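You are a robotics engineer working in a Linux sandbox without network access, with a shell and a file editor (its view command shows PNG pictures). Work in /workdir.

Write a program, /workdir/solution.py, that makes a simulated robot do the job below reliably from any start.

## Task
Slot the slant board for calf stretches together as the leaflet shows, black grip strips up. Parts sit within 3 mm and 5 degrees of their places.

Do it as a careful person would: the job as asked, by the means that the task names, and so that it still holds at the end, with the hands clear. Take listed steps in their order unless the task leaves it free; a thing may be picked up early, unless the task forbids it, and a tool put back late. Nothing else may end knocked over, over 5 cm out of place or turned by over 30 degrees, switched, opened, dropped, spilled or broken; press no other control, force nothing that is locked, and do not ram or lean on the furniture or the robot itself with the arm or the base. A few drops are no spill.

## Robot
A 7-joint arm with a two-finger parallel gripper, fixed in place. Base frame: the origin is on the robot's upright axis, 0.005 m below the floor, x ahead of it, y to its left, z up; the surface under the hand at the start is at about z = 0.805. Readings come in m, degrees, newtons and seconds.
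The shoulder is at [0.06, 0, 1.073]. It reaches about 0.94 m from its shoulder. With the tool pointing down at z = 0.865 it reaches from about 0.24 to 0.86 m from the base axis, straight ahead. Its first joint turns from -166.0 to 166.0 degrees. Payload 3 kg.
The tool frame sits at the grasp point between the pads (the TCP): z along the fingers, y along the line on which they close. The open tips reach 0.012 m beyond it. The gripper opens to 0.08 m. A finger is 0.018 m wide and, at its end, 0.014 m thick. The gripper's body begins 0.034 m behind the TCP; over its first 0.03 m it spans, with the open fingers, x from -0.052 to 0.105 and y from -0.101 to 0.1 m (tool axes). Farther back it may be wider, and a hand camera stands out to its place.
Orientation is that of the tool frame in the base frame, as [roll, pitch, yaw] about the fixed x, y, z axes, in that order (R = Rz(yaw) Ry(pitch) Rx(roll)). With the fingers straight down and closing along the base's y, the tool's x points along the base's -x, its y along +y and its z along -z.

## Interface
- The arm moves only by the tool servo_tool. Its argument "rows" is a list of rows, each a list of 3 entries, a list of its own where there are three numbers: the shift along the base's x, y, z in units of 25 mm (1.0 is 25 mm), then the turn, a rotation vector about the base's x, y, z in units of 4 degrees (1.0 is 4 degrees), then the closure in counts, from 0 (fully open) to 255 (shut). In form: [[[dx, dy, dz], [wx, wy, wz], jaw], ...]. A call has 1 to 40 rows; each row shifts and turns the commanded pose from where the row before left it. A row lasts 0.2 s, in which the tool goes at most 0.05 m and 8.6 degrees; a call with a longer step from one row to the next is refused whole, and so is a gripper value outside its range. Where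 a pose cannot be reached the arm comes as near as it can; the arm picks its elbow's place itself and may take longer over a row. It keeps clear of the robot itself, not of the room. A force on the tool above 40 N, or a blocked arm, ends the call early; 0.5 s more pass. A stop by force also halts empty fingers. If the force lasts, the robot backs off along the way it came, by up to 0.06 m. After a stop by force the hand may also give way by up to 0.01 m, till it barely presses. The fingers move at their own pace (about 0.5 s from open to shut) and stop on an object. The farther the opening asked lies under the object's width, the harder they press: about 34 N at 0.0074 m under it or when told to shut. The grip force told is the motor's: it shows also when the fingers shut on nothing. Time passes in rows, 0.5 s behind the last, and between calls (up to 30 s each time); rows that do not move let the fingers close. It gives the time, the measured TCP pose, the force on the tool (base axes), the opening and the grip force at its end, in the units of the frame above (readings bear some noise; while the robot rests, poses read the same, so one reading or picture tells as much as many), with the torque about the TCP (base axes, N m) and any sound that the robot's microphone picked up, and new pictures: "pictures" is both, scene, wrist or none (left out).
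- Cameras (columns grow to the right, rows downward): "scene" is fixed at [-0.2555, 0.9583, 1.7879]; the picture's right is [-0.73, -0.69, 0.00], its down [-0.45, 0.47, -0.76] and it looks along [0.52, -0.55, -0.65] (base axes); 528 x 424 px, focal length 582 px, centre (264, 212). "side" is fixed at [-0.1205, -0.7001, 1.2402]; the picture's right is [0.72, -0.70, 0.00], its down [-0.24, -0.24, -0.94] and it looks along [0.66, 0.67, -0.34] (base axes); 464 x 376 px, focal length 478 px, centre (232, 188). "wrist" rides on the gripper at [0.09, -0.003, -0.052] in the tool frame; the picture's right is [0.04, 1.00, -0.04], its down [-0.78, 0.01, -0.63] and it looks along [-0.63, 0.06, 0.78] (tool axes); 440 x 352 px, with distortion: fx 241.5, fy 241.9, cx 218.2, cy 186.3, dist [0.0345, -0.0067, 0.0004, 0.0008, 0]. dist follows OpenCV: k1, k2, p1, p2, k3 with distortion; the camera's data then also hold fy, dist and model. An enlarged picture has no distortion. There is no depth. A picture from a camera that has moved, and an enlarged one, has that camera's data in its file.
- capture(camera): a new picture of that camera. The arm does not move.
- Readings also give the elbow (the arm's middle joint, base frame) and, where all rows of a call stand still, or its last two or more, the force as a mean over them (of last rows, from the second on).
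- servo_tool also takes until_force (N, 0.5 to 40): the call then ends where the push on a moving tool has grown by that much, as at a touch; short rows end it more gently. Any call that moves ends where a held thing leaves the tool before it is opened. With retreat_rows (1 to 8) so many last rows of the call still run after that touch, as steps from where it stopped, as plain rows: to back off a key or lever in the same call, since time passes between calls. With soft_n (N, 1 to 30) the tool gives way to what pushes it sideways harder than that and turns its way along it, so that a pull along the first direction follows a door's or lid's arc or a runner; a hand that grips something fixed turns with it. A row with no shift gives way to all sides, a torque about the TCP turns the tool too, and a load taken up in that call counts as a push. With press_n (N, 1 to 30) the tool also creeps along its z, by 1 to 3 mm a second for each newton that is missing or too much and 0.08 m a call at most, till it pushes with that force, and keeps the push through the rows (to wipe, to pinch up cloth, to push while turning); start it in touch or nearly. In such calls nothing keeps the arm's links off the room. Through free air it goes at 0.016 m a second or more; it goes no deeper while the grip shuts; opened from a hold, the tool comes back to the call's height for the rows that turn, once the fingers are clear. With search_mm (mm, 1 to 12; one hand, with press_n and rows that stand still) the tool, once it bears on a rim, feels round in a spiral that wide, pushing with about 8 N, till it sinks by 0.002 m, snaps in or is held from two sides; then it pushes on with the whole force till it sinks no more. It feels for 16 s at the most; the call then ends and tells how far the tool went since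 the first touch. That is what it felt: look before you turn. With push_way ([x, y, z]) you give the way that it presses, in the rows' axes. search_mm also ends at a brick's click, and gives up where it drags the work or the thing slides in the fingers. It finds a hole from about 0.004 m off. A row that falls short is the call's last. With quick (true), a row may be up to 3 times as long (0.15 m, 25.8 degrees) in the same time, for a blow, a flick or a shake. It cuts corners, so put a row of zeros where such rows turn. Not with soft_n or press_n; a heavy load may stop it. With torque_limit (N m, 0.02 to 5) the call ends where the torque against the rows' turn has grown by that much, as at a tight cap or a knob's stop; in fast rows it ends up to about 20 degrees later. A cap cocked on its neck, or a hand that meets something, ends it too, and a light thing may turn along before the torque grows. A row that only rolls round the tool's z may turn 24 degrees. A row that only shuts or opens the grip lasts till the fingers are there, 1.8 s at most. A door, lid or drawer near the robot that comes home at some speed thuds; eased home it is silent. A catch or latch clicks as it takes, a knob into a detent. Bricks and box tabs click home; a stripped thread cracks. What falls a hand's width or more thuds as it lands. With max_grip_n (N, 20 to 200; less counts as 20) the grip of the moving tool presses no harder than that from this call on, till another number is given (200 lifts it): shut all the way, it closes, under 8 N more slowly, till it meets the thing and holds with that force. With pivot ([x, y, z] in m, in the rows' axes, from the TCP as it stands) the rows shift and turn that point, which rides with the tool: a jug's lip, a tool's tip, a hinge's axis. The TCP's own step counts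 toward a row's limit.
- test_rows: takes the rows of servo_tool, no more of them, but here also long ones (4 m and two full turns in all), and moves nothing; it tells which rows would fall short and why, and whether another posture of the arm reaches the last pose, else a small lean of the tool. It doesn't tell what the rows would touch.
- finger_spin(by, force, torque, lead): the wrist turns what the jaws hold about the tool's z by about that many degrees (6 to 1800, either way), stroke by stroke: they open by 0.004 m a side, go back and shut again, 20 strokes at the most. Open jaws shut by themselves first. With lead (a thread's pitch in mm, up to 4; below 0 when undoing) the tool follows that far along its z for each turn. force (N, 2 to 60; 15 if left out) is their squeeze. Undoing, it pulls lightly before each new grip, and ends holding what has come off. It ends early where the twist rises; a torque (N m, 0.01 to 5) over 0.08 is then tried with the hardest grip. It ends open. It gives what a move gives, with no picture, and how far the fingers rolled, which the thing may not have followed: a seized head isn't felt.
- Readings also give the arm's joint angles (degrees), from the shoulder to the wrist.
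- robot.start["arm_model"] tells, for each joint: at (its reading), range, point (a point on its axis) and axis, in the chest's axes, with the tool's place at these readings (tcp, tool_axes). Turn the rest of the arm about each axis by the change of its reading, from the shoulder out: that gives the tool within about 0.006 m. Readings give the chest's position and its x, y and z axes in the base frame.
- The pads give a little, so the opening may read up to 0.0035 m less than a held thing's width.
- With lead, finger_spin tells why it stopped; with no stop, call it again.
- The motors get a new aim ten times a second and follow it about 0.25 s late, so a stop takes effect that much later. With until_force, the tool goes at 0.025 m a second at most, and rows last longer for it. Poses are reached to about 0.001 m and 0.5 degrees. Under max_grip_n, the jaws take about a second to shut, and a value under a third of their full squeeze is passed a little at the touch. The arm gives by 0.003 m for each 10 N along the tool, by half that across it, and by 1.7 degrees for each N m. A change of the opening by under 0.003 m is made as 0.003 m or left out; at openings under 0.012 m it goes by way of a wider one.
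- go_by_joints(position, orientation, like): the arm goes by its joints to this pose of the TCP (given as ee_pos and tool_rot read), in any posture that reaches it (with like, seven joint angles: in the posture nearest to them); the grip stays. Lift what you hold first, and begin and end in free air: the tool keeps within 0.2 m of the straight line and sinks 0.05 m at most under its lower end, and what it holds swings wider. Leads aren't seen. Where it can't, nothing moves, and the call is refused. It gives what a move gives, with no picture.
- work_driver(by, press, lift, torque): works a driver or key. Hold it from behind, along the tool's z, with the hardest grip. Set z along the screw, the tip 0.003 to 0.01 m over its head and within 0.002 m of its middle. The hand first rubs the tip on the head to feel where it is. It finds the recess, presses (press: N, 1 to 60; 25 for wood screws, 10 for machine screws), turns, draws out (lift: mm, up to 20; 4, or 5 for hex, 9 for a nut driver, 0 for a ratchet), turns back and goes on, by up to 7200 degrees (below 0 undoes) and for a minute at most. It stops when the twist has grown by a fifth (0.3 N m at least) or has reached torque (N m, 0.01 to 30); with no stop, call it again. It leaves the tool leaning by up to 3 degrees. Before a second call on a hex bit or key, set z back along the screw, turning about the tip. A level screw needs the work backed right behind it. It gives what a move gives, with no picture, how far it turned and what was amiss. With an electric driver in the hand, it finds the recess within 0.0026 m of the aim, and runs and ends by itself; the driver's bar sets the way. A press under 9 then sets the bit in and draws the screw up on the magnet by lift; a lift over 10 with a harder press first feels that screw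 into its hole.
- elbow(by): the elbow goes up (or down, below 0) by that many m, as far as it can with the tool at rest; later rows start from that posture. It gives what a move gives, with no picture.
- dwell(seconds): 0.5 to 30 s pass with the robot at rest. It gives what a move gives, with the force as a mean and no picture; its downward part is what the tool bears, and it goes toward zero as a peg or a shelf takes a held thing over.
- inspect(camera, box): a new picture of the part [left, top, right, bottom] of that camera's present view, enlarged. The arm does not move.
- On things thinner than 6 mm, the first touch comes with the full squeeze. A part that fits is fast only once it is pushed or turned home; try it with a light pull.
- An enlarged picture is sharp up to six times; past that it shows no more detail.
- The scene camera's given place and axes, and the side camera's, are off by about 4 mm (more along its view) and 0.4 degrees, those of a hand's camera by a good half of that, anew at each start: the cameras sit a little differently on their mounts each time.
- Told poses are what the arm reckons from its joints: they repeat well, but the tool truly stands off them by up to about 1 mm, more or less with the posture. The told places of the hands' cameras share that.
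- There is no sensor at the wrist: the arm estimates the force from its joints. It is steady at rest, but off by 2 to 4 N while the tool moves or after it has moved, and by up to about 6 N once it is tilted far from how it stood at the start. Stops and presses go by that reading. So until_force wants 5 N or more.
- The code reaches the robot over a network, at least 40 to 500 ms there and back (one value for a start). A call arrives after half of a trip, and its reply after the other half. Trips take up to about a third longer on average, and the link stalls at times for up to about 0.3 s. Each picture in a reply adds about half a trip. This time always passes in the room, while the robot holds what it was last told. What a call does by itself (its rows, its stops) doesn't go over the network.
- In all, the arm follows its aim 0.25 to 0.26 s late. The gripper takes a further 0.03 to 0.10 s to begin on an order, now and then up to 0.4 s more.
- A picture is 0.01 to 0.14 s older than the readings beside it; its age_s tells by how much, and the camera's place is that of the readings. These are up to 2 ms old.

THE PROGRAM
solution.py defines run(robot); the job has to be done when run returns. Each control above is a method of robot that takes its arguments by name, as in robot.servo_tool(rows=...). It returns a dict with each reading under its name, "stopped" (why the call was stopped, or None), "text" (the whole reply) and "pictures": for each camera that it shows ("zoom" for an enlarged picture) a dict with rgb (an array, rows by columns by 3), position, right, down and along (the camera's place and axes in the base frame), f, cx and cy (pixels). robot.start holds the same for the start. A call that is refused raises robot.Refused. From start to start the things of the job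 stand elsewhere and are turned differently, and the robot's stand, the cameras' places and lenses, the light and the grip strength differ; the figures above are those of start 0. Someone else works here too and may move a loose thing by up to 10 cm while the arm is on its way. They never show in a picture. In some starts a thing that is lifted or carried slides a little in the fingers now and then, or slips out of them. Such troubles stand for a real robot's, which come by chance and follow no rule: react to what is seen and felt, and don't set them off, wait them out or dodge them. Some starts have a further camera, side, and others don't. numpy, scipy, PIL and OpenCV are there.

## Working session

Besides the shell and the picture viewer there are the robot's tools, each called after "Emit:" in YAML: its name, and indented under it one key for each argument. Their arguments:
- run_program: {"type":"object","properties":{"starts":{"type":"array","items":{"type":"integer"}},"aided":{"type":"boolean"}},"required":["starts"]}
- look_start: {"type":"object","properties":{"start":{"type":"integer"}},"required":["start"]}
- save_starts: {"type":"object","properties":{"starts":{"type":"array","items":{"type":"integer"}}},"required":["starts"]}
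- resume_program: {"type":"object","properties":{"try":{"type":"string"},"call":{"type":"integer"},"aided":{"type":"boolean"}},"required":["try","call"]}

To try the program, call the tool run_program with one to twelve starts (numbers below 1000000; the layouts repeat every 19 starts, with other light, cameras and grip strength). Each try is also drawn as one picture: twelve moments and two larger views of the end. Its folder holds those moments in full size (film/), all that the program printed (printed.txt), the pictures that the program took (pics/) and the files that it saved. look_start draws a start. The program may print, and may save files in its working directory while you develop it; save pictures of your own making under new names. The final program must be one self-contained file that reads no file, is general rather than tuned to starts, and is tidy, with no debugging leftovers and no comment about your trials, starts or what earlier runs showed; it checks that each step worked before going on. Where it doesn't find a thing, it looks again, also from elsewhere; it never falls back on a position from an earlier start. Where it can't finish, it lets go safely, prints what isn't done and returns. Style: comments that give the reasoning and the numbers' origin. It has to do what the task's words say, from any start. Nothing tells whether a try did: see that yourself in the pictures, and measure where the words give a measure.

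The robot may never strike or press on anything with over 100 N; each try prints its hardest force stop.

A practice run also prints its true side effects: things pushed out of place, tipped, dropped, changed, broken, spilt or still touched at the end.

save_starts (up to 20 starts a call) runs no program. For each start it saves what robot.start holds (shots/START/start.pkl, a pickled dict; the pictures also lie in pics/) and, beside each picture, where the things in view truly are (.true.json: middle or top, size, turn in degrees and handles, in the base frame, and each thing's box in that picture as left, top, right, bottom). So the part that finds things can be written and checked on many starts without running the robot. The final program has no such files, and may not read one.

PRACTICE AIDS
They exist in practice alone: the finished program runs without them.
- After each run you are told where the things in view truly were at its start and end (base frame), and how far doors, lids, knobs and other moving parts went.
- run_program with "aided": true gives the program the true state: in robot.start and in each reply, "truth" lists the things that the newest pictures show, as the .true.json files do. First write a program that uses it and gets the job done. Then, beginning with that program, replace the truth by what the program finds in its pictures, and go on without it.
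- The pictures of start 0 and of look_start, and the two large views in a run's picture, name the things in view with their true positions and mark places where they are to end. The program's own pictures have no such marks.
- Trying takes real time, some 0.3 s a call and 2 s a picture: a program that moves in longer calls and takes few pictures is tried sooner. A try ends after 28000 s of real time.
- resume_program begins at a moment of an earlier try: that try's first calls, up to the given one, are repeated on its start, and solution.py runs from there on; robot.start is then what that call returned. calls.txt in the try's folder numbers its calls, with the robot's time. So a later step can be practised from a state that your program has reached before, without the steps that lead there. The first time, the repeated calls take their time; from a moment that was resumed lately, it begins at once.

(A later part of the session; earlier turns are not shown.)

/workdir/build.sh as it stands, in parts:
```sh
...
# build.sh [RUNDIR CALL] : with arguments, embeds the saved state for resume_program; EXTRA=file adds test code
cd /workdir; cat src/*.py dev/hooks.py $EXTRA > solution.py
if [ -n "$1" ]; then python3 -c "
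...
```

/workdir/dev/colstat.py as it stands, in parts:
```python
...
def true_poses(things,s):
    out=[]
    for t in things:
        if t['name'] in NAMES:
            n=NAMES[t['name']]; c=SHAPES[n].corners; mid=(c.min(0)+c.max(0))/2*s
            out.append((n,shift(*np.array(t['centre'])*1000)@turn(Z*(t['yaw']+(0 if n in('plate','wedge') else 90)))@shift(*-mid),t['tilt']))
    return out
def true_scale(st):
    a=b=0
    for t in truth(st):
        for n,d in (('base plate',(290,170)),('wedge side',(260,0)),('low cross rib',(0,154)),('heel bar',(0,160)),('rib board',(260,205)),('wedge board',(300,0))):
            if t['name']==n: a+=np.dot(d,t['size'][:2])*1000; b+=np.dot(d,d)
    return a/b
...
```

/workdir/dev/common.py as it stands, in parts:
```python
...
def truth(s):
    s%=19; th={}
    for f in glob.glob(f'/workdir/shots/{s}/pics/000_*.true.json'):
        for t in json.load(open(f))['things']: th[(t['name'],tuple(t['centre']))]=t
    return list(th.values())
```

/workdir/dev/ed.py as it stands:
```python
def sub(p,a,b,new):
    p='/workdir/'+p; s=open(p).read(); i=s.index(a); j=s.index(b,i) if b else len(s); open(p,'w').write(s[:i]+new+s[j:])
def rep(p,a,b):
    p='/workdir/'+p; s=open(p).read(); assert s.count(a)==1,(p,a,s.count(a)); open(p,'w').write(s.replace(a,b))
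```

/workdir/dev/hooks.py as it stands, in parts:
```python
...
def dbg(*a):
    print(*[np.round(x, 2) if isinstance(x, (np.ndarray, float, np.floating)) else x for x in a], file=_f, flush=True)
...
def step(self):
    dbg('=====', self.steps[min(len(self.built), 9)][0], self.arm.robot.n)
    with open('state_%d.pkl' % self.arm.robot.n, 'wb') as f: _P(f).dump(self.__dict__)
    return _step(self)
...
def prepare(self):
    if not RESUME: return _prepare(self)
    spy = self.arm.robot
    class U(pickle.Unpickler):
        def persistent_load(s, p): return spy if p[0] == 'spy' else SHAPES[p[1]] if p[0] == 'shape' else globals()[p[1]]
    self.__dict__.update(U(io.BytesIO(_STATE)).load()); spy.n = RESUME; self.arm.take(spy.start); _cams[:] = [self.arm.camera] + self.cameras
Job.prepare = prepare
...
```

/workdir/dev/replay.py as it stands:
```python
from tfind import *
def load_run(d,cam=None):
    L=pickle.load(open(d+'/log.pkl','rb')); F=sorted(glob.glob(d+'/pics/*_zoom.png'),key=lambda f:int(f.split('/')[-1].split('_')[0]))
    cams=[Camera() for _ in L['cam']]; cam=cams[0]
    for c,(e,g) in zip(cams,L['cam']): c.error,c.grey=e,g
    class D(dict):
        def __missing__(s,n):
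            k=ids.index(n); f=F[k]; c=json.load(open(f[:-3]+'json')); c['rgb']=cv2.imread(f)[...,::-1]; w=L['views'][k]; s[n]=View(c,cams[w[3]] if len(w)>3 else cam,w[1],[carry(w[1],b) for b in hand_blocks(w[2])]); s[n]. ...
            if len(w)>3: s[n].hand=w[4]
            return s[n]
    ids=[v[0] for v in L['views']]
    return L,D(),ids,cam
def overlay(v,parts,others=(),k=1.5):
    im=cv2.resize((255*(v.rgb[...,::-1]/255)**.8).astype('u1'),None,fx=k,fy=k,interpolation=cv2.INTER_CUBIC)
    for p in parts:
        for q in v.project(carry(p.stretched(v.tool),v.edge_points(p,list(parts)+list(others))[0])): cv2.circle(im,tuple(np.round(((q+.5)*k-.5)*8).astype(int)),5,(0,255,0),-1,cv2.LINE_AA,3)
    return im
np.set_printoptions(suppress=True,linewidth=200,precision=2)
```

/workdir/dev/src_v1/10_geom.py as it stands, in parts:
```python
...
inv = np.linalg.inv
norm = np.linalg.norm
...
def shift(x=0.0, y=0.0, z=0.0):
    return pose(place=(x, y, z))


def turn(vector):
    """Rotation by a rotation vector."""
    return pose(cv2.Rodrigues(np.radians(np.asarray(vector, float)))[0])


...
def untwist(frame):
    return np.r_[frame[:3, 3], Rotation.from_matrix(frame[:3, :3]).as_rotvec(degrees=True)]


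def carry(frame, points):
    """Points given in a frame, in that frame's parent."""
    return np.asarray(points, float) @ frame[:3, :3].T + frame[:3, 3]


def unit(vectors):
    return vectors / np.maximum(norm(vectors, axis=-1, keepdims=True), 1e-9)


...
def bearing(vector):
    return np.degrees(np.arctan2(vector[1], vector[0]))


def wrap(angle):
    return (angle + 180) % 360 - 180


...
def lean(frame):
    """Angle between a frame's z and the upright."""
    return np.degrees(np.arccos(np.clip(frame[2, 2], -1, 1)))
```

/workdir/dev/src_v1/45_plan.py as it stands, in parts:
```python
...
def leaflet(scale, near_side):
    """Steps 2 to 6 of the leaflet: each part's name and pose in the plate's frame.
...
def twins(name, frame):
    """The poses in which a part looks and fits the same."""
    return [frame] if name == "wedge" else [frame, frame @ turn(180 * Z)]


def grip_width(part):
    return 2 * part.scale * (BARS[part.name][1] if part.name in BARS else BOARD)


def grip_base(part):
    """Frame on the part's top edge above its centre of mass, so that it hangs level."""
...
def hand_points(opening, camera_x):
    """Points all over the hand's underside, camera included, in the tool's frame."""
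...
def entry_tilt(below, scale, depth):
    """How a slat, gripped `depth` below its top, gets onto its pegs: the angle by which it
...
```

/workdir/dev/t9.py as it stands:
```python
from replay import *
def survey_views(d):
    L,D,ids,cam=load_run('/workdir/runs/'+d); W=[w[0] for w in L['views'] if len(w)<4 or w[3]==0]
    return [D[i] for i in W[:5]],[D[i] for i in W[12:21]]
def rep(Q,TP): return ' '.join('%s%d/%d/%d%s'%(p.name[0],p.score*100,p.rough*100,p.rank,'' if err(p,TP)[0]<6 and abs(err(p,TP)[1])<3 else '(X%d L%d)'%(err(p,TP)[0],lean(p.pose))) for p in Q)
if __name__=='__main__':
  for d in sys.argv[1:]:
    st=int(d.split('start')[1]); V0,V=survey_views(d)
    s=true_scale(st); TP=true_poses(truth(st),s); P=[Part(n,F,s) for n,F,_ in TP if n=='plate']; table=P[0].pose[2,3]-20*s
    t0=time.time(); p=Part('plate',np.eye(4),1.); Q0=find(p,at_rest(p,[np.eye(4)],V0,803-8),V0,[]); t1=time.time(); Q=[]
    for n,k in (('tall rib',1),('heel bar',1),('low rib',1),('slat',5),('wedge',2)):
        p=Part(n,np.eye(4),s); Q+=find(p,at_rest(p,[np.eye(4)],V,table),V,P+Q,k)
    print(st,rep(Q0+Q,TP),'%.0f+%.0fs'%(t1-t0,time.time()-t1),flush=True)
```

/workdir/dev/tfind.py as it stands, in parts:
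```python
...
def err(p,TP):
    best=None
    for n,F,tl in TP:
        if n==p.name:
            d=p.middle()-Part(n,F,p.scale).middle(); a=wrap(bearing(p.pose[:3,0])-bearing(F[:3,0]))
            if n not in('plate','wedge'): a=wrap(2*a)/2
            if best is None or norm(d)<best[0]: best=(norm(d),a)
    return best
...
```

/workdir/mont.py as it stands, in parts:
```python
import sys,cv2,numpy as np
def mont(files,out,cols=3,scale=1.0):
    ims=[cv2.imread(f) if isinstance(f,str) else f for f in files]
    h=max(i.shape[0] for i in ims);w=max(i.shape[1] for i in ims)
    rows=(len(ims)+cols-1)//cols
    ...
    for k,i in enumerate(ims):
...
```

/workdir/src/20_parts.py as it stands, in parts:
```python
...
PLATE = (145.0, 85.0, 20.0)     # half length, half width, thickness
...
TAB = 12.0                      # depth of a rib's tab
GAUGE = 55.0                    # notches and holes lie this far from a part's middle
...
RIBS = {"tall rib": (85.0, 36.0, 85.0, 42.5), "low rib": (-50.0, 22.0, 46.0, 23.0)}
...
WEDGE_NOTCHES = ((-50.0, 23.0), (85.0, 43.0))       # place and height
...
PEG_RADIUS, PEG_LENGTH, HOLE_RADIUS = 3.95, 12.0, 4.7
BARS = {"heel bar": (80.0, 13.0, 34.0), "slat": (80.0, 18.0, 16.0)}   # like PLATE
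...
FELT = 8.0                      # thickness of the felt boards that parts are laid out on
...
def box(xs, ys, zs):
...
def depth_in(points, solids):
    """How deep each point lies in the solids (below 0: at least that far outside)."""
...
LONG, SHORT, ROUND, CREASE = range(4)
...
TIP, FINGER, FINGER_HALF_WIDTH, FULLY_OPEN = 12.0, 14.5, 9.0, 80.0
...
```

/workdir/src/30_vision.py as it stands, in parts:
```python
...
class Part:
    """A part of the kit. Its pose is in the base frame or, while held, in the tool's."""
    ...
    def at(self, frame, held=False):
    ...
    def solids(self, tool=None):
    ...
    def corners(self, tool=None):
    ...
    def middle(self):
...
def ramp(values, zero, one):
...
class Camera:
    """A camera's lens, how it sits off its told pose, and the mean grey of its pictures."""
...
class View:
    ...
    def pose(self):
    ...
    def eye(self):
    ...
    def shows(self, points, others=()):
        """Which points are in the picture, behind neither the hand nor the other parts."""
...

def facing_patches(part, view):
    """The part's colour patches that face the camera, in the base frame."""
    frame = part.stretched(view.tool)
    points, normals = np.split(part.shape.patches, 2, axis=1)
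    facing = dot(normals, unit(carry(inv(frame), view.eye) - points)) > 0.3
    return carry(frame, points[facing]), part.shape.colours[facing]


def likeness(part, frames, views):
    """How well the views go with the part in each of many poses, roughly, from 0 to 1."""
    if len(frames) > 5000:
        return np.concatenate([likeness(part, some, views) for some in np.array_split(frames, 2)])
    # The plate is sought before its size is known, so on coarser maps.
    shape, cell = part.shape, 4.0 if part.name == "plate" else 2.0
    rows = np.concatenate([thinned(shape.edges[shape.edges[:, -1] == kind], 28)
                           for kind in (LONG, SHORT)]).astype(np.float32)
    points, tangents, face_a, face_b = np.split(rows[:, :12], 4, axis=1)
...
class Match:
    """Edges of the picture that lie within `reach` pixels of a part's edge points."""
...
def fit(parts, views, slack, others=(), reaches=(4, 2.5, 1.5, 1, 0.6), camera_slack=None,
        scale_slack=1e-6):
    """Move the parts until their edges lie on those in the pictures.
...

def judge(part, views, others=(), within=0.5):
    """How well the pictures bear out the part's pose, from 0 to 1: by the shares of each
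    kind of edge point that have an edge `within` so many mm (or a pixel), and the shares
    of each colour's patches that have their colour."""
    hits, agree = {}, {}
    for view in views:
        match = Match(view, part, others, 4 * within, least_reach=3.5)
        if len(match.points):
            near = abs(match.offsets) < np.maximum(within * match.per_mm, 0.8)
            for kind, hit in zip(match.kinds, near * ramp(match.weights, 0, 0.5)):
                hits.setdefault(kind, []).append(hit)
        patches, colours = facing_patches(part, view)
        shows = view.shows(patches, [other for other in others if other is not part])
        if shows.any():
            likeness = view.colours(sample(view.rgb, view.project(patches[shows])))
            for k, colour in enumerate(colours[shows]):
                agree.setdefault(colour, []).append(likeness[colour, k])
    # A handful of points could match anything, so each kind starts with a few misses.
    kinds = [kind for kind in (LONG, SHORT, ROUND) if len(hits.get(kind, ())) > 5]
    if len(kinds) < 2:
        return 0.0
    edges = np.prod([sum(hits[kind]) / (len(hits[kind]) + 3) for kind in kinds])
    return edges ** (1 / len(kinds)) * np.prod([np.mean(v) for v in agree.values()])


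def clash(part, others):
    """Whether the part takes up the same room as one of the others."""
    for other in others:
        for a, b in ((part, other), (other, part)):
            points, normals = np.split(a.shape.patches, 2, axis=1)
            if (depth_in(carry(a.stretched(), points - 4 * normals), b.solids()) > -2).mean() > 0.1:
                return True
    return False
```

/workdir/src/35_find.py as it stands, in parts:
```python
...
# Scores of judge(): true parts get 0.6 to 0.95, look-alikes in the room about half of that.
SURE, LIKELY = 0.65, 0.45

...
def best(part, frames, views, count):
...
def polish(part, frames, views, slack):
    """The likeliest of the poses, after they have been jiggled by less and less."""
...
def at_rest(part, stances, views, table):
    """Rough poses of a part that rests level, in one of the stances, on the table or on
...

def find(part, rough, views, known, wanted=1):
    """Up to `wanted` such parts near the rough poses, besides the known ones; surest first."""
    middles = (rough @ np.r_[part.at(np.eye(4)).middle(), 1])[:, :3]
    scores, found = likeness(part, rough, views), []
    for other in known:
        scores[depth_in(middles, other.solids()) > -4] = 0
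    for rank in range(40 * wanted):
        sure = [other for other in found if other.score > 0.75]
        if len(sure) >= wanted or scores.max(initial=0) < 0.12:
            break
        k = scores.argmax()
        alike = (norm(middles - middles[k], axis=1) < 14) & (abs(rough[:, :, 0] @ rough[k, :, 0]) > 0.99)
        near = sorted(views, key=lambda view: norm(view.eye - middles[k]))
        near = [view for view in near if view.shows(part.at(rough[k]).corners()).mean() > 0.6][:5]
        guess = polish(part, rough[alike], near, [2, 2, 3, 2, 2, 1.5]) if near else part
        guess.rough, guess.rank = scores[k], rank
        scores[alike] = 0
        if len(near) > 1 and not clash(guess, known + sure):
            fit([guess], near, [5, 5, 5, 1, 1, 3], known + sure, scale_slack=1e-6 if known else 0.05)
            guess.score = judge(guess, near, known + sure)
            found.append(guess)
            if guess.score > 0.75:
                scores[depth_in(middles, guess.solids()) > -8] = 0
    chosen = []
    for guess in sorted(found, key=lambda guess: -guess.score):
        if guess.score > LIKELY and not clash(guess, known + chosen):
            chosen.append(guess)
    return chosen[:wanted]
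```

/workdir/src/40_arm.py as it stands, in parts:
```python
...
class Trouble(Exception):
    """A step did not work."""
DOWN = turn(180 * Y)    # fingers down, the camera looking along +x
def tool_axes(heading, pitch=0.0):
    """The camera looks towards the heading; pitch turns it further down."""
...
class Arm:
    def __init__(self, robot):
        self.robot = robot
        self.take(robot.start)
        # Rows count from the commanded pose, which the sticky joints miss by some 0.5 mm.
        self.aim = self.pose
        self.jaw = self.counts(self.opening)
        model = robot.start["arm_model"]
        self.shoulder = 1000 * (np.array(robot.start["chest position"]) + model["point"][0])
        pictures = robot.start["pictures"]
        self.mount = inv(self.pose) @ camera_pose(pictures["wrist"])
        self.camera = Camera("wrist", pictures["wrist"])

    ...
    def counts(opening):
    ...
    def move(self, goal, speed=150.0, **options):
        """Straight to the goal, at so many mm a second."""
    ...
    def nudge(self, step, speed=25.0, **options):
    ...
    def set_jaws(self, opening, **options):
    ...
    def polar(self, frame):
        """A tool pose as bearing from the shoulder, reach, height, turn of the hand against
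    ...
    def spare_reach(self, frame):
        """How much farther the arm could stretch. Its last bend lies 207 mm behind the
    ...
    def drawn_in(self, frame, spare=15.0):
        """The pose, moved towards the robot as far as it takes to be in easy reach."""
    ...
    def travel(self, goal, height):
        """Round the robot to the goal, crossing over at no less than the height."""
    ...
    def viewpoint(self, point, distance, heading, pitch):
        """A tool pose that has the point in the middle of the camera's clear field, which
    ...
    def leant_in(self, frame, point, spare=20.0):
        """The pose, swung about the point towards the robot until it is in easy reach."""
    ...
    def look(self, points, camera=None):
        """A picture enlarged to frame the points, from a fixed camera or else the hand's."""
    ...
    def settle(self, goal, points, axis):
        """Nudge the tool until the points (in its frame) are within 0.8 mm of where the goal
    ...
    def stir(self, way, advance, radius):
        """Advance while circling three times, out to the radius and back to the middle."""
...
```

```bash
cd /workdir && cat > dev/t10.py <<'E'
import tfind
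from t9 import *
d=sys.argv[1]
st=int(d.split('start')[1]); V0,V=survey_views(d)
s=true_scale(st); TP=true_poses(truth(st),s); P=[Part(n,F,s) for n,F,_ in TP if n=='plate']; table=P[0].pose[2,3]-20*s
_fit=tfind.fit; cnt=[0]
def fit2(parts,views,*a,**k):
    p=parts[0]; e0=err(p,TP); l0=lean(p.pose); _fit(parts,views,*a,**k)
    if p.rank<8: print(p.name,p.rank,'%.2f'%p.rough,np.round(e0,1),round(l0,1),'->',np.round(err(p,TP),1),round(lean(p.pose),1),'%.2f'%judge(p,views),len(views))
tfind.fit=fit2
p=Part('plate',np.eye(4),1.); Q0=find(p,at_rest(p,[np.eye(4)],V0,803-8),V0,[])
for n,k in (('tall rib',1),('slat',5)):
    p=Part(n,np.eye(4),s); find(p,at_rest(p,[np.eye(4)],V,table),V,P,k)
E
python3 dev/t10.py 012_start5
```

```text
plate 0 0.67 [ 4.3 -0.8] 0.7 -> [ 1.7 -0.2] 0.2 0.66 3
plate 1 0.53 [ 4.  -0.8] 1.6 -> [ 1.8 -0.1] 0.1 0.65 3
plate 2 0.50 [ 3.9 -1.4] 2.1 -> [ 1.7 -0.2] 0.3 0.66 3
plate 3 0.45 [ 4.  -1.1] 1.7 -> [ 1.7 -0.2] 0.5 0.68 3
plate 4 0.37 [184.6 179.3] 0.9 -> [184.1 179.1] 0.7 0.21 3
plate 5 0.37 [185.6 179.7] 0.9 -> [185.2 179.4] 1.0 0.21 3
plate 6 0.36 [ 3.3 -1. ] 1.4 -> [ 1.7 -0.1] 0.2 0.65 3
plate 7 0.36 [12.  -0.8] 2.6 -> [ 1.5 -0.1] 0.3 0.65 3
tall rib 0 0.59 [3.6 0.4] 0.3 -> [1.2 0.2] 0.1 0.69 4
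tall rib 1 0.45 [2.2 0.4] 0.5 -> [1.2 0.2] 0.1 0.69 4
tall rib 2 0.36 [72.8 -0.5] 4.7 -> [76.9 -0.4] 2.8 0.50 5
tall rib 3 0.32 [67.5  0.3] 1.8 -> [67.1  0.2] 2.0 0.29 3
tall rib 4 0.32 [28.9 -0.4] 3.5 -> [29.2 -0.1] 1.6 0.38 4
tall rib 5 0.32 [701.5   4.5] 5.7 -> [701.    4.3] 5.9 0.45 2
tall rib 7 0.30 [1.9 0.8] 0.8 -> [1.3 0.2] 0.1 0.75 3
slat 0 0.74 [ 4.6 -0.3] 2.4 -> [ 1.  -0.1] 0.7 0.79 4
slat 1 0.73 [4.5 0.1] 2.4 -> [1.1 0.7] 1.0 0.67 5
slat 2 0.71 [ 1.8 -0. ] 3.8 -> [2.1 0.3] 2.6 0.78 3
slat 3 0.69 [ 3.2 -0.6] 3.6 -> [ 0.8 -0.3] 1.7 0.70 4
slat 4 0.64 [3.5 0.1] 0.8 -> [1.  0.7] 0.1 0.65 5
slat 5 0.64 [1.6 0.6] 5.2 -> [0.7 0.2] 5.0 0.80 3
slat 7 0.61 [3.4 0.2] 3.5 -> [ 0.8 -0.3] 1.6 0.70 4
```

```bash
cd /workdir/dev && python3 - <<'E'
from ed import *
sub('src/30_vision.py',"def facing_patches(","def likeness(","")
sub('src/30_vision.py',"def judge(","def clash(",'''def judge(part, views, others=()):
    """How well the pictures bear out the part's pose, from 0 to 1: by the shares of each
    kind of edge point that have an edge within 0.5 mm (or a pixel)."""
    hits = {LONG: [], SHORT: [], ROUND: []}
    for view in views:
        match = Match(view, part, others, 2, least_reach=3.5)
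        if len(match.points):
            near = abs(match.offsets) < np.maximum(0.5 * match.per_mm, 0.8)
            for kind in hits:
                hits[kind] += list((near * ramp(match.weights, 0, 0.5))[match.kinds == kind])
    # A handful of points could match anything, so each kind starts with a few misses.
    shares = [sum(some) / (len(some) + 3) for some in hits.values() if len(some) > 5]
    return np.prod(shares) ** (1 / len(shares)) if shares else 0.0


''')
sub('src/35_find.py',"def find(",None,'''def find(part, rough, views, known, wanted=1):
    """Up to `wanted` such parts near the rough poses, besides the known ones; surest first."""
    middles = (rough @ np.r_[part.at(np.eye(4)).middle(), 1])[:, :3]
    scores, found, chosen = likeness(part, rough, views), [], []
    for other in known:
        scores[depth_in(middles, other.solids()) > -4] = 0
    for rank in range(30 * wanted):
        if scores.max(initial=0) < (0.12 if len(chosen) < wanted else 0.55 * chosen[-1].score):
            break
        k = scores.argmax()
        alike = (norm(middles - middles[k], axis=1) < 14) & (abs(rough[:, :, 0] @ rough[k, :, 0]) > 0.99)
        first = scores[k]
        scores[alike] = 0
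        near = sorted(views, key=lambda view: norm(view.eye - middles[k]))
        near = [view for view in near if view.shows(part.at(rough[k]).corners()).mean() > 0.6][:5]
        if len(near) > 1:
            guess = polish(part, rough[alike], near, [2, 2, 3, 2, 2, 1.5])
            guess.rough, guess.rank = first, rank
            fit([guess], near, [5, 5, 5, 2, 2, 3], known, scale_slack=1e-6 if known else 0.05)
            guess.score = np.sqrt(judge(guess, near, known) * likeness(guess, guess.pose[None], views)[0])
            found.append(guess)
        chosen = []
        for guess in sorted(found, key=lambda guess: -guess.score):
            if guess.score > LIKELY and len(chosen) < wanted and not clash(guess, known + chosen):
                chosen.append(guess)
    return chosen
''')
E
cd /workdir; python3 dev/t9.py 008_start0 012_start5 012_start8 010_start1 007_start17 007_start13 007_start14
```

```text
0 p82/66/0 t72/41/22 h77/54/2 l60/54/0 s77/72/0 s75/61/4 s75/64/2 s63/45/9 s63/52/7 w68/53/0 w62/45/5 1+16s
5 p72/44/3 t68/59/0 h76/55/2 l76/41/3 s79/73/0 s74/73/1 s74/58/10 s73/61/6 s72/68/3 w68/47/3 w62/49/1 2+15s
8 p76/64/0 t68/44/1 h74/53/1 l62/43/1 s70/63/3 s69/67/0 s67/38/12 s66/42/9 s65/65/2 w65/35/39 w62/46/3 1+16s
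1 p75/45/2 t70/44/2 h76/56/2 l67/40/14 s83/73/0 s79/69/1 s78/54/8 s75/63/4 s64/43/11 w68/46/3 w64/48/1 2+18s
17 p68/49/0 t65/47/2 l67/46/1 s81/15/138 s80/29/11 s79/24/21 s74/19/55 w67/53/0 w62/38/41 2+19s
13 p84/49/2 t53/41/2(X72 L1) s77/25/22 s75/22/39 s72/22/33 s59/19/56 w64/39/3 w58/42/2 3+16s
14 p81/53/2 t54/30/9(X70 L5) s77/24/32 s73/22/39 s72/63/1 s72/17/84 w64/42/1 w46/31/28(X254 L3) 2+20s
```

```bash
cd /workdir; python3 - <<'E'
import cv2,glob
from mont import mont
ims=[cv2.resize(cv2.imread(f'shots/{s}/pics/000_scene.png'),(384,308),interpolation=cv2.INTER_AREA) for s in (2,3,4,6,7,9,10,11,12,14,16,18)]
mont(ims,'pics/a.png',4)
E
```

```text
(no output)
```

View /workdir/pics/a.png

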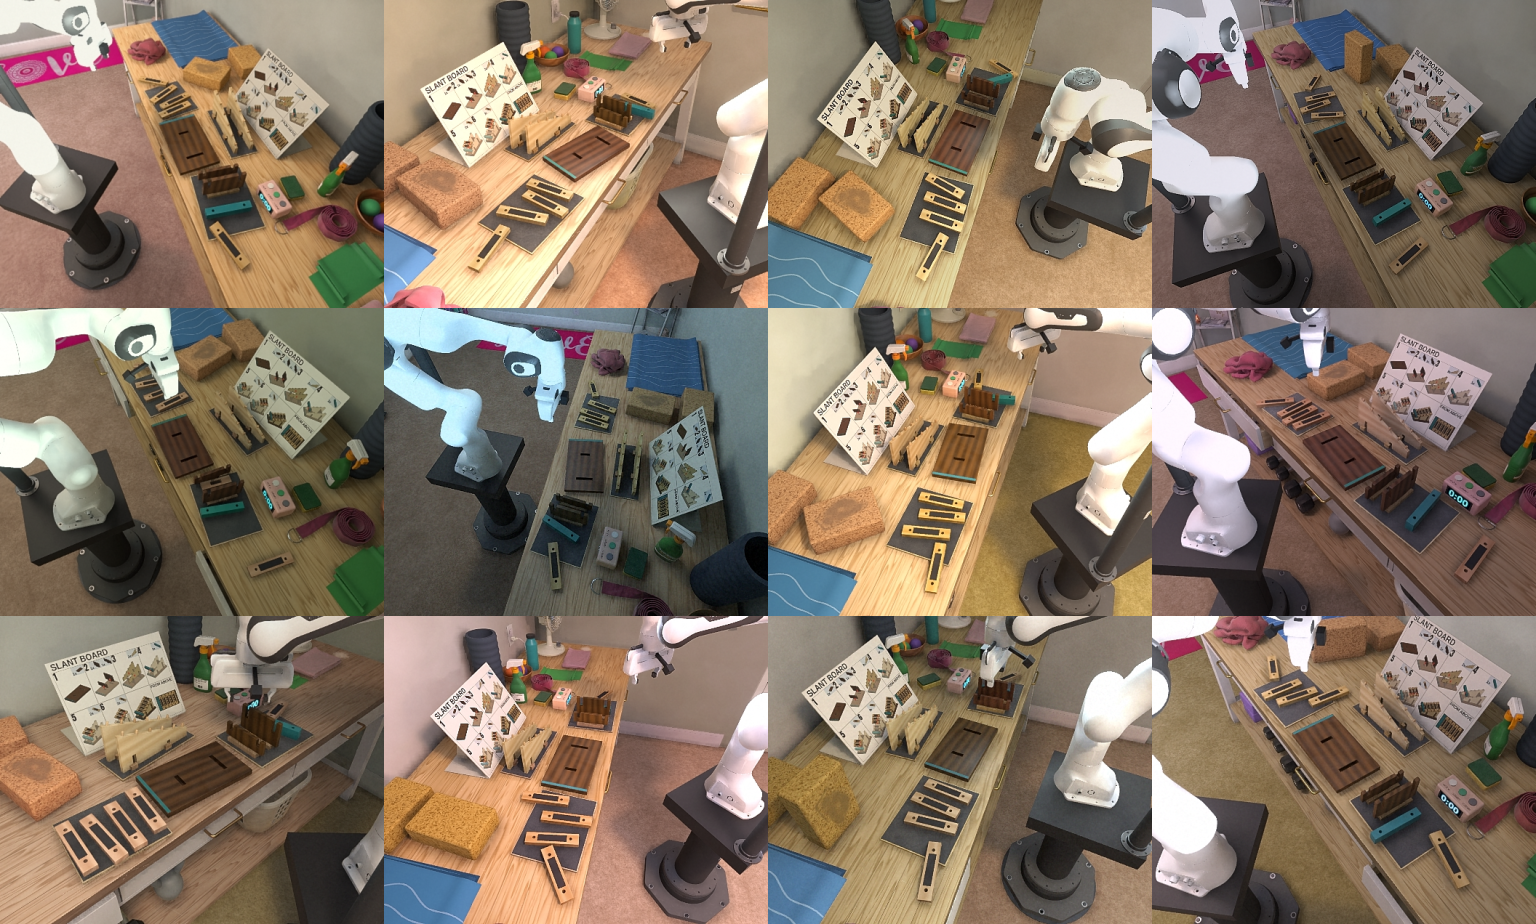

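```bash
cd /workdir && cat > src/50_scene.py <<'E'


# --------------------------------------------------------------------------------------
# What is known of the work place, and the looks that keep it up to date.
# --------------------------------------------------------------------------------------

class Scene:
    def __init__(self, arm):
        self.arm = arm
        self.plate = self.held = None
        self.built, self.loose, self.cameras = [], [], []
        self.missing = []   # names of parts that have to be found again, and where they were
        # A first guess, good to about 15 mm: the desk is 270 mm below the shoulder.
        self.table, self.scale = arm.shoulder[2] - 270, 1.0

    def others(self, part=None):
        parts = [self.plate, self.held] + self.built + self.loose
        return [other for other in parts if other is not None and other is not part]

    def forget(self, part):
        for parts in (self.loose, self.built):
            if part in parts:
                parts.remove(part)
        self.missing.append((part.name, part.middle()))

    def go(self, goal):
        """Cross over to a pose, with the hand and what it holds above all parts."""
        arm = self.arm
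        hang = TIP
        if self.held:
            hang = max(tool[2, 3] - self.held.corners(tool)[:, 2].min() for tool in (arm.aim, goal))
        arm.travel(goal, self.table + 195 + hang)

    def pictures_of(self, points, distance):
        """Look down at each point in turn, from the nearer end of the list. The camera
        zigzags, for views from along one line can't tell an edge from a stripe on the desk."""
        arm, views = self.arm, []
        if norm(points[0] - arm.pose[:3, 3]) > norm(points[-1] - arm.pose[:3, 3]):
            points = points[::-1]
        for point, pitch in zip(points, itertools.cycle((12, 28))):
            self.go(arm.viewpoint(point, distance, bearing(point - arm.shoulder), pitch))
            views.append(arm.look(point + box([-220, 220], [-220, 220], [0])))
        return views

    def fixed_views(self, points):
        return [self.arm.look(points, camera) for camera in self.cameras]

    def facing(self, frame):
        """Tool axes, fingers down, with the camera on the robot's side along the frame's x."""
        way = frame[:3, 0] * np.sign(frame[:3, 0] @ (frame[:3, 3] - self.arm.shoulder))
        return tool_axes(bearing(way))

    # ---- the plate and the cameras -------------------------------------------------

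    def find_plate(self):
        """Scan an arc in front of the robot; failing that, wider and farther ones."""
        arm = self.arm
        for reach, azimuths in ((500, range(-20, 81, 20)), (430, range(-90, 121, 21)),
                                (650, range(-90, 121, 15))):
            views = self.pictures_of([carry(shift(*arm.shoulder[:2]) @ turn(azimuth * Z),
                                            [reach, 0, self.table]) for azimuth in azimuths], 520)
            arm.camera.grey = np.median([view.rgb.mean() for view in views])
            plates = []
            for scale in (0.96, 1.04):
                plate = Part("plate", np.eye(4), scale)
                plates += find(plate, at_rest(plate, [np.eye(4)], views, self.table - FELT), views, [])
            dbg('plates', [(round(p.score, 2), p.pose[:3, 3].round(), p.scale) for p in plates])
            if plates:
                self.plate = max(plates, key=lambda plate: plate.score)
                return
        raise Trouble("the base plate is nowhere to be seen")

    def calibrate(self):
        """Views of the plate from all round give its pose, the kit's scale and the error in
        the camera's told pose; a touch ties the camera's height to the fingertips."""
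        arm, plate = self.arm, self.plate
        plate.pose = shift(*plate.pose[:3, 3]) @ turn(bearing(plate.pose[:3, 0]) * Z)
        azimuth = bearing(plate.pose[:3, 3] - arm.shoulder)
        arm.camera.error, views = np.eye(4), []
        for x, distance, hand, pitch in ((0, 400, 0, 30), (0, 330, -80, 10), (-70, 190, 0, 15),
                                         (70, 190, 0, 15), (0, 330, 0, -10), (0, 260, 90, 15),
                                         (0, 330, 170, 0)):
            goal = arm.viewpoint(carry(plate.pose, x * X), distance, azimuth + hand, pitch)
            arm.travel(goal, self.table + 205 if distance > 200 else 0)
            views.append(arm.look(plate.corners()))
            if len(views) == 1:
                fixed = [arm.look(plate.corners(), Camera(name, picture))
                         for name, picture in arm.robot.start["pictures"].items() if name != "wrist"]
        slack = [10, 10, 15, 0.05, 0.05, 3]
        fit([plate], views, slack, reaches=(12, 8, 8, 5, 3, 2, 1, 0.6), scale_slack=0.05,
            camera_slack=[2.5, 2.5, 5, 0.3, 0.3, 0.3])
        dbg('plate', [round(judge(plate, [v]), 2) for v in views], untwist(plate.pose), plate.scale * 100, untwist(arm.camera.error))
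        if min(judge(plate, [view]) for view in (views[0], views[-1])) < 0.3:
            raise Trouble("the base plate has moved while it was measured")
        touch = shift(*carry(plate.pose, [15, 0, TIP])) @ self.facing(plate.pose @ turn(90 * Z))
        arm.jaw = arm.counts(0)
        self.go(shift(z=15) @ touch)
        met = arm.move(shift(z=-8) @ touch, 10, until_force=6)
        arm.nudge(-2 * Z)
        late = touch[2, 3] - arm.pose[2, 3]
        dbg('touch', late, arm.force)
        arm.nudge(40 * Z, 100)
        arm.jaw = arm.counts(FULLY_OPEN)
        if not met:
            raise Trouble("the base plate is not where it was seen")
        arm.camera.error = shift(*(late * arm.mount[2, :3])) @ arm.camera.error
        fit([plate], views, slack, reaches=(1.5, 1, 0.6), scale_slack=0.05,
            camera_slack=[2, 1e-2, 1e-2, 0.3, 0.3, 0.3])
        dbg('plate', judge(plate, views), untwist(plate.pose), plate.scale * 100, untwist(arm.camera.error))
        self.scale = plate.scale
        self.table = plate.pose[2, 3] - PLATE[2] * plate.scale
        self.cameras = [view.camera for view in fixed if self.line_up(view)]

    def line_up(self, view):
        """Correct a fixed camera by its view of the plate; it is told some 10 mm off there."""
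        plate, camera = self.plate, view.camera
        camera.grey = 1.1 * view.rgb.mean()
        moves = box(range(-45, 46, 3), range(-45, 46, 3), [0]) @ view.pose[:3, :3].T
        seen = best(plate, np.array([shift(*move) @ plate.pose for move in moves]), [view], 1)[0]
        told, true = unit(carry(inv(view.pose), [seen[:3, 3], plate.pose[:3, 3]]))
        camera.error = turn(np.degrees(np.cross(told, true)))
        fit([plate], [view], 1e-4, reaches=(6, 4, 2.5, 1.5, 1), camera_slack=[4, 4, 15, 0.4, 0.4, 0.4])
        dbg('camera', camera.name, judge(plate, [view]), untwist(camera.error), view.id)
        return judge(plate, [view]) > SEEN

    # ---- the loose parts -----------------------------------------------------------

    def survey(self):
        """Pictures of the desk on both sides of the plate and behind it."""
        desk = shift(*self.plate.pose[:2, 3], self.table) @ self.facing(
            self.plate.pose @ turn(90 * Z)) @ DOWN
        spots = [(30, -700), (30, -580), (30, -460), (30, -340), (20, -220), (190, -90), (190, 0),
                 (190, 90), (0, 220), (0, 340), (0, 460), (0, 580)]
        return self.pictures_of(carry(desk, [(x, y, 30) for x, y in spots]), 470)

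    def pictures_round(self, spot):
        along = 75 * unit(np.cross(Z, spot - self.arm.shoulder))
        spot = np.r_[spot[:2], self.table + 30]
        return self.pictures_of([spot - along, spot - along, spot + along, spot + along], 420)

    def find_missing(self, views):
        for name in ("tall rib", "heel bar", "low rib", "slat", "wedge"):
            entries = [k for k, (other, _) in enumerate(self.missing) if other == name]
            part = Part(name, np.eye(4), self.scale)
            if entries:
                rough = at_rest(part, [np.eye(4)], views, self.table)
                for found in find(part, rough, views, self.others(), len(entries)):
                    dbg('found', name, found.score, found.middle(), bearing(found.pose[:3, 0]), lean(found.pose))
                    self.loose.append(found)
                    del self.missing[entries.pop()]

    def close_views(self, part, heading, points):
        arm, views = self.arm, []
        top = carry(part.pose, grip_base(part)[:3, 3])
        goal = arm.viewpoint(top, 260 if part.name == "wedge" else 230, heading, 15)
        for side in (-1, 1):
            self.go(arm.leant_in(goal @ shift(y=55 * side), top))
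            views.append(arm.look(points))
        return views

    def track(self, part, views, slack, reaches):
        """Make a loose part's pose exact; if it isn't there any more, it counts as missing."""
        before = part.pose
        fit([part], views, slack, self.others(part), reaches)
        part.score = judge(part, views, self.others(part))
        dbg('track', part.name, part.score, untwist(inv(before) @ part.pose), [v.id for v in views])
        if part.score < SEEN:
            self.forget(part)
            raise Trouble(f"the {part.name} is not where it was seen")

    # ---- the held part and the build -----------------------------------------------

    def measure_hold(self):
        """Measure how the part sits in the fingers; it may have slid or turned between them."""
        arm, held = self.arm, self.held
        others = self.others(held)
        views = [arm.look(carry(arm.pose, box([5, 88], [-20, 20], [-8])))]
        views += self.fixed_views(held.corners(arm.pose))
        seen = held.at(held.pose, held=True)
        fit([seen], views, [1, 0.2, 1, 0.1, 0.6, 0.1], others, reaches=(2, 1.5, 1, 0.6))
        seen.score = judge(seen, views, others)
        dbg('hold', seen.score, [round(judge(seen, [v], others), 2) for v in views], untwist(inv(held.pose) @ seen.pose), [v.id for v in views])
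        slides = box((0, -7, 7), (0, -5, 5, -10, 10, -17, 17, -25, 25), (0, -4, 4, 8, 13, 19))
        for along, pitch, drop in sorted(slides, key=norm):
            if seen.score > SURE:
                break
            slid = held.at(shift(along, 0, drop) @ turn(pitch * Y) @ held.pose, held=True)
            fit([slid], views, [5, 0.1, 5, 0.05, 5, 0.05], others, reaches=(5, 3, 1.5, 0.7))
            slid.score = judge(slid, views, others)
            if slid.score > seen.score + 0.05:
                seen = slid
                dbg('SLID', seen.score, untwist(seen.pose @ inv(held.pose)))
        held.pose = seen.pose

    def measure_build(self, views, parts):
        """Update the poses of the plate and of the given parts on it."""
        plate, before = self.plate, self.plate.pose
        fit([plate], views, [5, 5, 0.05, 0.02, 0.02, 2], self.others(plate), (7, 4, 2.5, 1.5, 1, 0.6))
        plate.score = judge(plate, views, self.others())
        dbg('build', plate.score, untwist(inv(before) @ plate.pose), [v.id for v in views])
        if plate.score < SEEN:
            plate.pose = before
            self.find_build()
            raise Trouble("the base plate has moved")
        self.move_build(before)
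        if parts:
            fit(parts, views, [1, 1, 0.7, 0.5, 0.3, 1], self.others(), reaches=(2, 1.2, 0.8, 0.6))
        for part in parts:
            part.score = judge(part, views, self.others())
            dbg('  ', part.name, part.score, untwist(inv(plate.pose @ part.place) @ part.pose))

    def move_build(self, plate_before):
        for part in self.built:
            part.pose = self.plate.pose @ inv(plate_before) @ part.pose

    def find_build(self):
        plate, before = self.plate, self.plate.pose
        views = self.pictures_round(plate.middle())
        for found in find(plate, at_rest(plate, [np.eye(4)], views, self.table - FELT), views, self.loose):
            swing = bearing(found.pose[:3, 0]) - bearing(before[:3, 0])
            plate.pose = pose((turn(swing * Z) @ before)[:3, :3], np.r_[found.pose[:2, 3], before[2, 3]])
            dbg('found build', found.score, untwist(inv(before) @ plate.pose))
            self.move_build(before)
E
mv src/50_job.py dev/50_job_v1.py
cat > src/60_job.py <<'E'


# --------------------------------------------------------------------------------------
# The job.
# --------------------------------------------------------------------------------------

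class Job:
    def __init__(self, robot):
        self.arm = Arm(robot)
        self.scene = Scene(self.arm)
        self.steps = []

    # ---- picking up ----------------------------------------------------------------

    def choose_grip(self, part, depth, obstacles):
        """The best tool pose and opening for taking the part from above, or None."""
        arm, base = self.arm, part.pose @ grip_base(part)
        solids = [planes for other in obstacles if other is not part for planes in other.solids()]
        options = []
        # Only a bar is free to turn as the jaws close; the boards stand between rails.
        rolls = (0, 4, -4, 8, -8, 12, -12) if part.name in BARS else (0, 2, -2, 4, -4)
        for flip, slide, pitch, roll in itertools.product(
                (0, 180), (0, -12, 12, -24, 24), (0, 10, -10, 20), rolls):
            tool = (base @ shift(slide, 0, TIP - depth) @ turn(roll * X) @ turn(flip * Z)
                    @ turn(180 * X) @ turn(pitch * Y))
            hand = arm.polar(tool)[3]
            if arm.spare_reach(tool) > 4 and -118 < hand < 195:
                cost = abs(slide) / 12 + abs(pitch) / 10 + abs(roll) / 2
                if part.name == "wedge":
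                    cost += 3 * (flip != 0)
                else:
                    cost += abs(hand - 20) / 100
                options += [(cost + loss, tool, grip_width(part) + 2 * room)
                            for loss, room in ((0, 8), (0.2, 5), (0.6, 3), (1.5, 1.8))]
        for _, tool, opening in sorted(options, key=lambda option: option[0]):
            points = carry(tool, hand_points(opening, arm.mount[0, 3]))
            if depth_in(points, solids).max() < -1.2:
                return tool, opening
        return None

    def pick(self, part, depth):
        arm, scene = self.arm, self.scene
        tool, _ = self.choose_grip(part, depth, scene.others())
        views = scene.close_views(part, bearing(-tool[:3, 0]), part.corners())
        scene.track(part, views, 5, (4, 2.5, 1.5, 1, 0.6))
        grip = self.choose_grip(part, depth, scene.others())
        if not grip:
            raise Trouble(f"the hand can't get at the {part.name}")
        tool, opening = grip
        dbg('grip', untwist(inv(part.pose @ grip_base(part) @ turn(180 * X)) @ tool), opening, arm.spare_reach(tool), arm.polar(tool))
        arm.jaw = arm.counts(opening)
        scene.go(arm.drawn_in(tool @ shift(z=-depth - 20), 2))
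        before = part.pose
        scene.track(part, [arm.look(part.corners())], [1, 1, 0.3, 0.2, 0.2, 1], (2.5, 1.5, 1, 0.6))
        tool = part.pose @ inv(before) @ tool
        arm.move(tool @ shift(z=-depth - 5), 60)
        if arm.move(tool, 25, until_force=9):
            scene.forget(part)
            raise Trouble(f"the fingers met something at the {part.name}")
        arm.set_jaws(0)
        scene.loose.remove(part)
        scene.held = part.at(self.between_pads(inv(arm.pose) @ part.pose), held=True)
        if not self.holds():
            raise Trouble(f"the {part.name} is not in the fingers")
        arm.move(arm.drawn_in(shift(z=30) @ arm.aim, 2), 60)

    @staticmethod
    def between_pads(frame):
        """The nearest pose in the tool's frame that has the part's faces flat on the pads."""
        across = frame[:3, 1] * np.sign(frame[1, 1])
        frame = turn(np.degrees(np.cross(across, Y))) @ frame
        return shift(y=-frame[1, 3]) @ frame

    def holds(self):
        return abs(self.arm.opening - grip_width(self.scene.held) + 1.5) < 3

    # ---- putting together ----------------------------------------------------------

    def carriers(self, name):
        below = RIBS if name == "wedge" else ["wedge"] if name in BARS else []
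        return [part for part in self.scene.built if part.name in below]

    def seat(self, name, place):
        """Where the part has to go, by the parts that carry it, and its mating points."""
        plate, scale = self.scene.plate, self.scene.scale
        goal = plate.pose @ place
        if name in RIBS:
            return goal, box([-RIBS[name][1], RIBS[name][1]], [0], [-TAB]) * scale
        if name == "wedge":
            mates = np.array([(x, 0, z) for x, z in WEDGE_NOTCHES]) * scale
        else:
            mates = box([-GAUGE, GAUGE], [0], [-BARS[name][2]]) * scale
        ideal, actual = carry(goal, mates), []
        for point in ideal:
            carrier = max(self.carriers(name), key=lambda part: depth_in(point, part.solids()))
            actual.append(carry(carrier.pose @ inv(plate.pose @ carrier.place), point))
        swing = wrap(bearing(actual[1] - actual[0]) - bearing(ideal[1] - ideal[0]))
        dbg('seat', ((np.array(actual) - ideal) @ goal[:3, :3]).ravel(), swing)
        return shift(*np.mean(actual, 0)) @ turn(swing * Z) @ shift(*-ideal.mean(0)) @ goal, mates

    def place(self, place):
        arm, scene = self.arm, self.scene
        held, plate, scale = scene.held, scene.plate, scene.scale
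        name = held.name
        place = min(twins(name, place), key=lambda frame: abs(
            arm.polar(plate.pose @ frame @ inv(held.pose))[3] - 20))
        above = {"wedge": 105, "tall rib": 40, "low rib": 75}.get(name, 60)
        views = []
        for side in (-1, 1):
            frame = shift(z=above) @ plate.pose @ place @ shift(y=40 * side) @ inv(held.pose)
            scene.go(frame) if side < 0 else arm.move(frame)
            views.append(arm.look(plate.corners()))
        scene.measure_build(views, self.carriers(name))
        goal, mates = self.seat(name, place)
        up = goal[:3, 2]
        tilt, stop = 0.0, 0.0
        if name == "slat":
            depth = TIP - held.pose[2, 3]
            tilt, stop = entry_tilt(scene.built[-1].name, scale, depth)
            dbg('entry', depth, tilt, stop)
        middle = carry(goal, mates).mean(0)
        leaning = shift(*middle) @ turn(tilt * plate.pose[:3, 1]) @ shift(*-middle) @ goal
        gates = np.array({"wedge": [85, 43, 23], "tall rib": [TAB], "low rib": [TAB]}.get(name, [PEG_LENGTH])) * scale

        def tool(height):
            return shift(*(height * up)) @ leaning @ inv(held.pose)

        def height(frame):
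            return (carry(frame @ held.pose, mates).mean(0) - middle) @ up

        def show(what):
            dbg(what, ((carry(arm.pose @ held.pose, mates) - carry(goal, mates)) @ goal[:3, :3]).ravel(), 'aim', height(arm.aim), 'stop', stop)

        arm.move(tool(gates[0] + 40))
        arm.move(tool(gates[0] + 22), 60)
        scene.measure_hold()
        clear = gates[0] + 1.5 + HOLE_RADIUS * np.sin(np.radians(tilt))
        arm.move(tool(clear + 12), 40)
        arm.move(tool(clear), 20, until_force=7)
        arm.settle(tool(clear), carry(held.pose, mates), up)
        show('settled')
        for gate in gates:
            if height(arm.aim) > gate + 5:
                arm.nudge((gate + 1 - height(arm.aim)) * up, 15, until_force=7)
                show('at gate %.1f' % gate)
            arm.stir(-up, min(height(arm.aim) - max(gate - 2, stop - 0.3), 5), 1.8)
            show('stirred')
        for radius in (2.2, 3, 3, 4):
            arm.nudge((stop - (0.3 if name == "slat" else 3) - height(arm.aim)) * up, 8, until_force=7)
            show('lowered')
            if height(arm.pose) < stop + 2:
                break
            arm.stir(-up, 2.5, radius)
            show('stirred')
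        else:
            raise Trouble(f"the {name} does not go in")
        part = held.at(goal)
        if name == "slat":
            dbg('before release', [v.id for v in scene.fixed_views(part.corners())])
        arm.set_jaws(grip_width(held) + 10)
        scene.held = None
        part.place = place
        scene.built.append(part)
        arm.move(arm.aim @ shift(z=-45), 50)
        if name == "slat":
            dbg('released', [v.id for v in scene.fixed_views(part.corners())])
            press = goal @ shift(z=TIP) @ turn(180 * X) @ turn(180 * Z * (arm.pose[:3, 0] @ goal[:3, 0] < 0))
            arm.jaw = arm.counts(0)
            arm.move(press @ shift(z=-25), 60)
            arm.move(press @ shift(z=3), 15, until_force=10)
            dbg('pressed', untwist(inv(press) @ arm.pose))
            arm.move(press @ shift(z=-45), 80)
        arm.jaw = arm.counts(FULLY_OPEN)
        scene.measure_build(scene.close_views(part, bearing(-arm.pose[:3, 0]), plate.corners()), [part])

    def prepare(self):
        scene = self.scene
        scene.find_plate()
        scene.calibrate()
        near = -np.sign(scene.plate.pose[:3, 1] @ (scene.plate.pose[:3, 3] - self.arm.shoulder))
        self.steps = leaflet(scene.scale, near)
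        scene.missing = [(name, None) for name, _ in self.steps]

    def step(self):
        scene = self.scene
        name, place = self.steps[len(scene.built)]
        if not scene.held:
            if scene.missing and scene.missing[-1][1] is not None:
                scene.find_missing(scene.pictures_round(scene.missing[-1][1]))
            if scene.missing:
                scene.find_missing(scene.survey())
            depth = 25 if name not in BARS else 16 if name == "heel bar" else 8 if scene.built[-1].name == "heel bar" else 10
            parts = [p for p in scene.loose if p.name == name and self.choose_grip(p, depth, scene.others())]
            if not parts:
                raise Trouble(f"no {name} is to be had")
            self.pick(min(parts, key=lambda p: norm(p.middle() - scene.plate.middle())), depth)
        self.place(place)

    def regroup(self):
        """After a step has failed: back off, and take note if the part has left the fingers."""
        arm, scene = self.arm, self.scene
        if scene.held and not self.holds():
            scene.forget(scene.held.at(arm.pose @ scene.held.pose))
            scene.held = None
            arm.set_jaws(arm.opening + 10)
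        arm.nudge(25 * (arm.pose @ scene.held.pose)[:3, 2] if scene.held else -40 * arm.pose[:3, 2])
        if not scene.held:
            arm.jaw = arm.counts(FULLY_OPEN)


def run(robot):
    job = Job(robot)
    for _ in range(3):
        try:
            if not job.steps:
                job.prepare()
            while len(job.scene.built) < len(job.steps):
                job.step()
            return
        except Trouble as trouble:
            print(trouble); dbg('TROUBLE', trouble)
            job.regroup()
E
cd dev && python3 - <<'E'
from ed import *
rep('src/35_find.py',"SURE, LIKELY = 0.65, 0.45","SURE, SEEN, LIKELY = 0.65, 0.45, 0.5")
rep('src/40_arm.py','''                self.aim = self.pose
                return self.reply["stopped"]''','''                self.aim = self.pose
                if "left the tool" in self.reply["stopped"]:
                    raise Trouble("the part has slipped out of the fingers")
                return self.reply["stopped"]''')
rep('dev/hooks.py',"self.steps[min(len(self.built), 9)][0]","self.steps[min(len(self.scene.built), 9)][0]")
rep('dev/hooks.py',"+ self.cameras","+ self.scene.cameras")
E
cd /workdir; ./build.sh
```

```text
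(no output)
```

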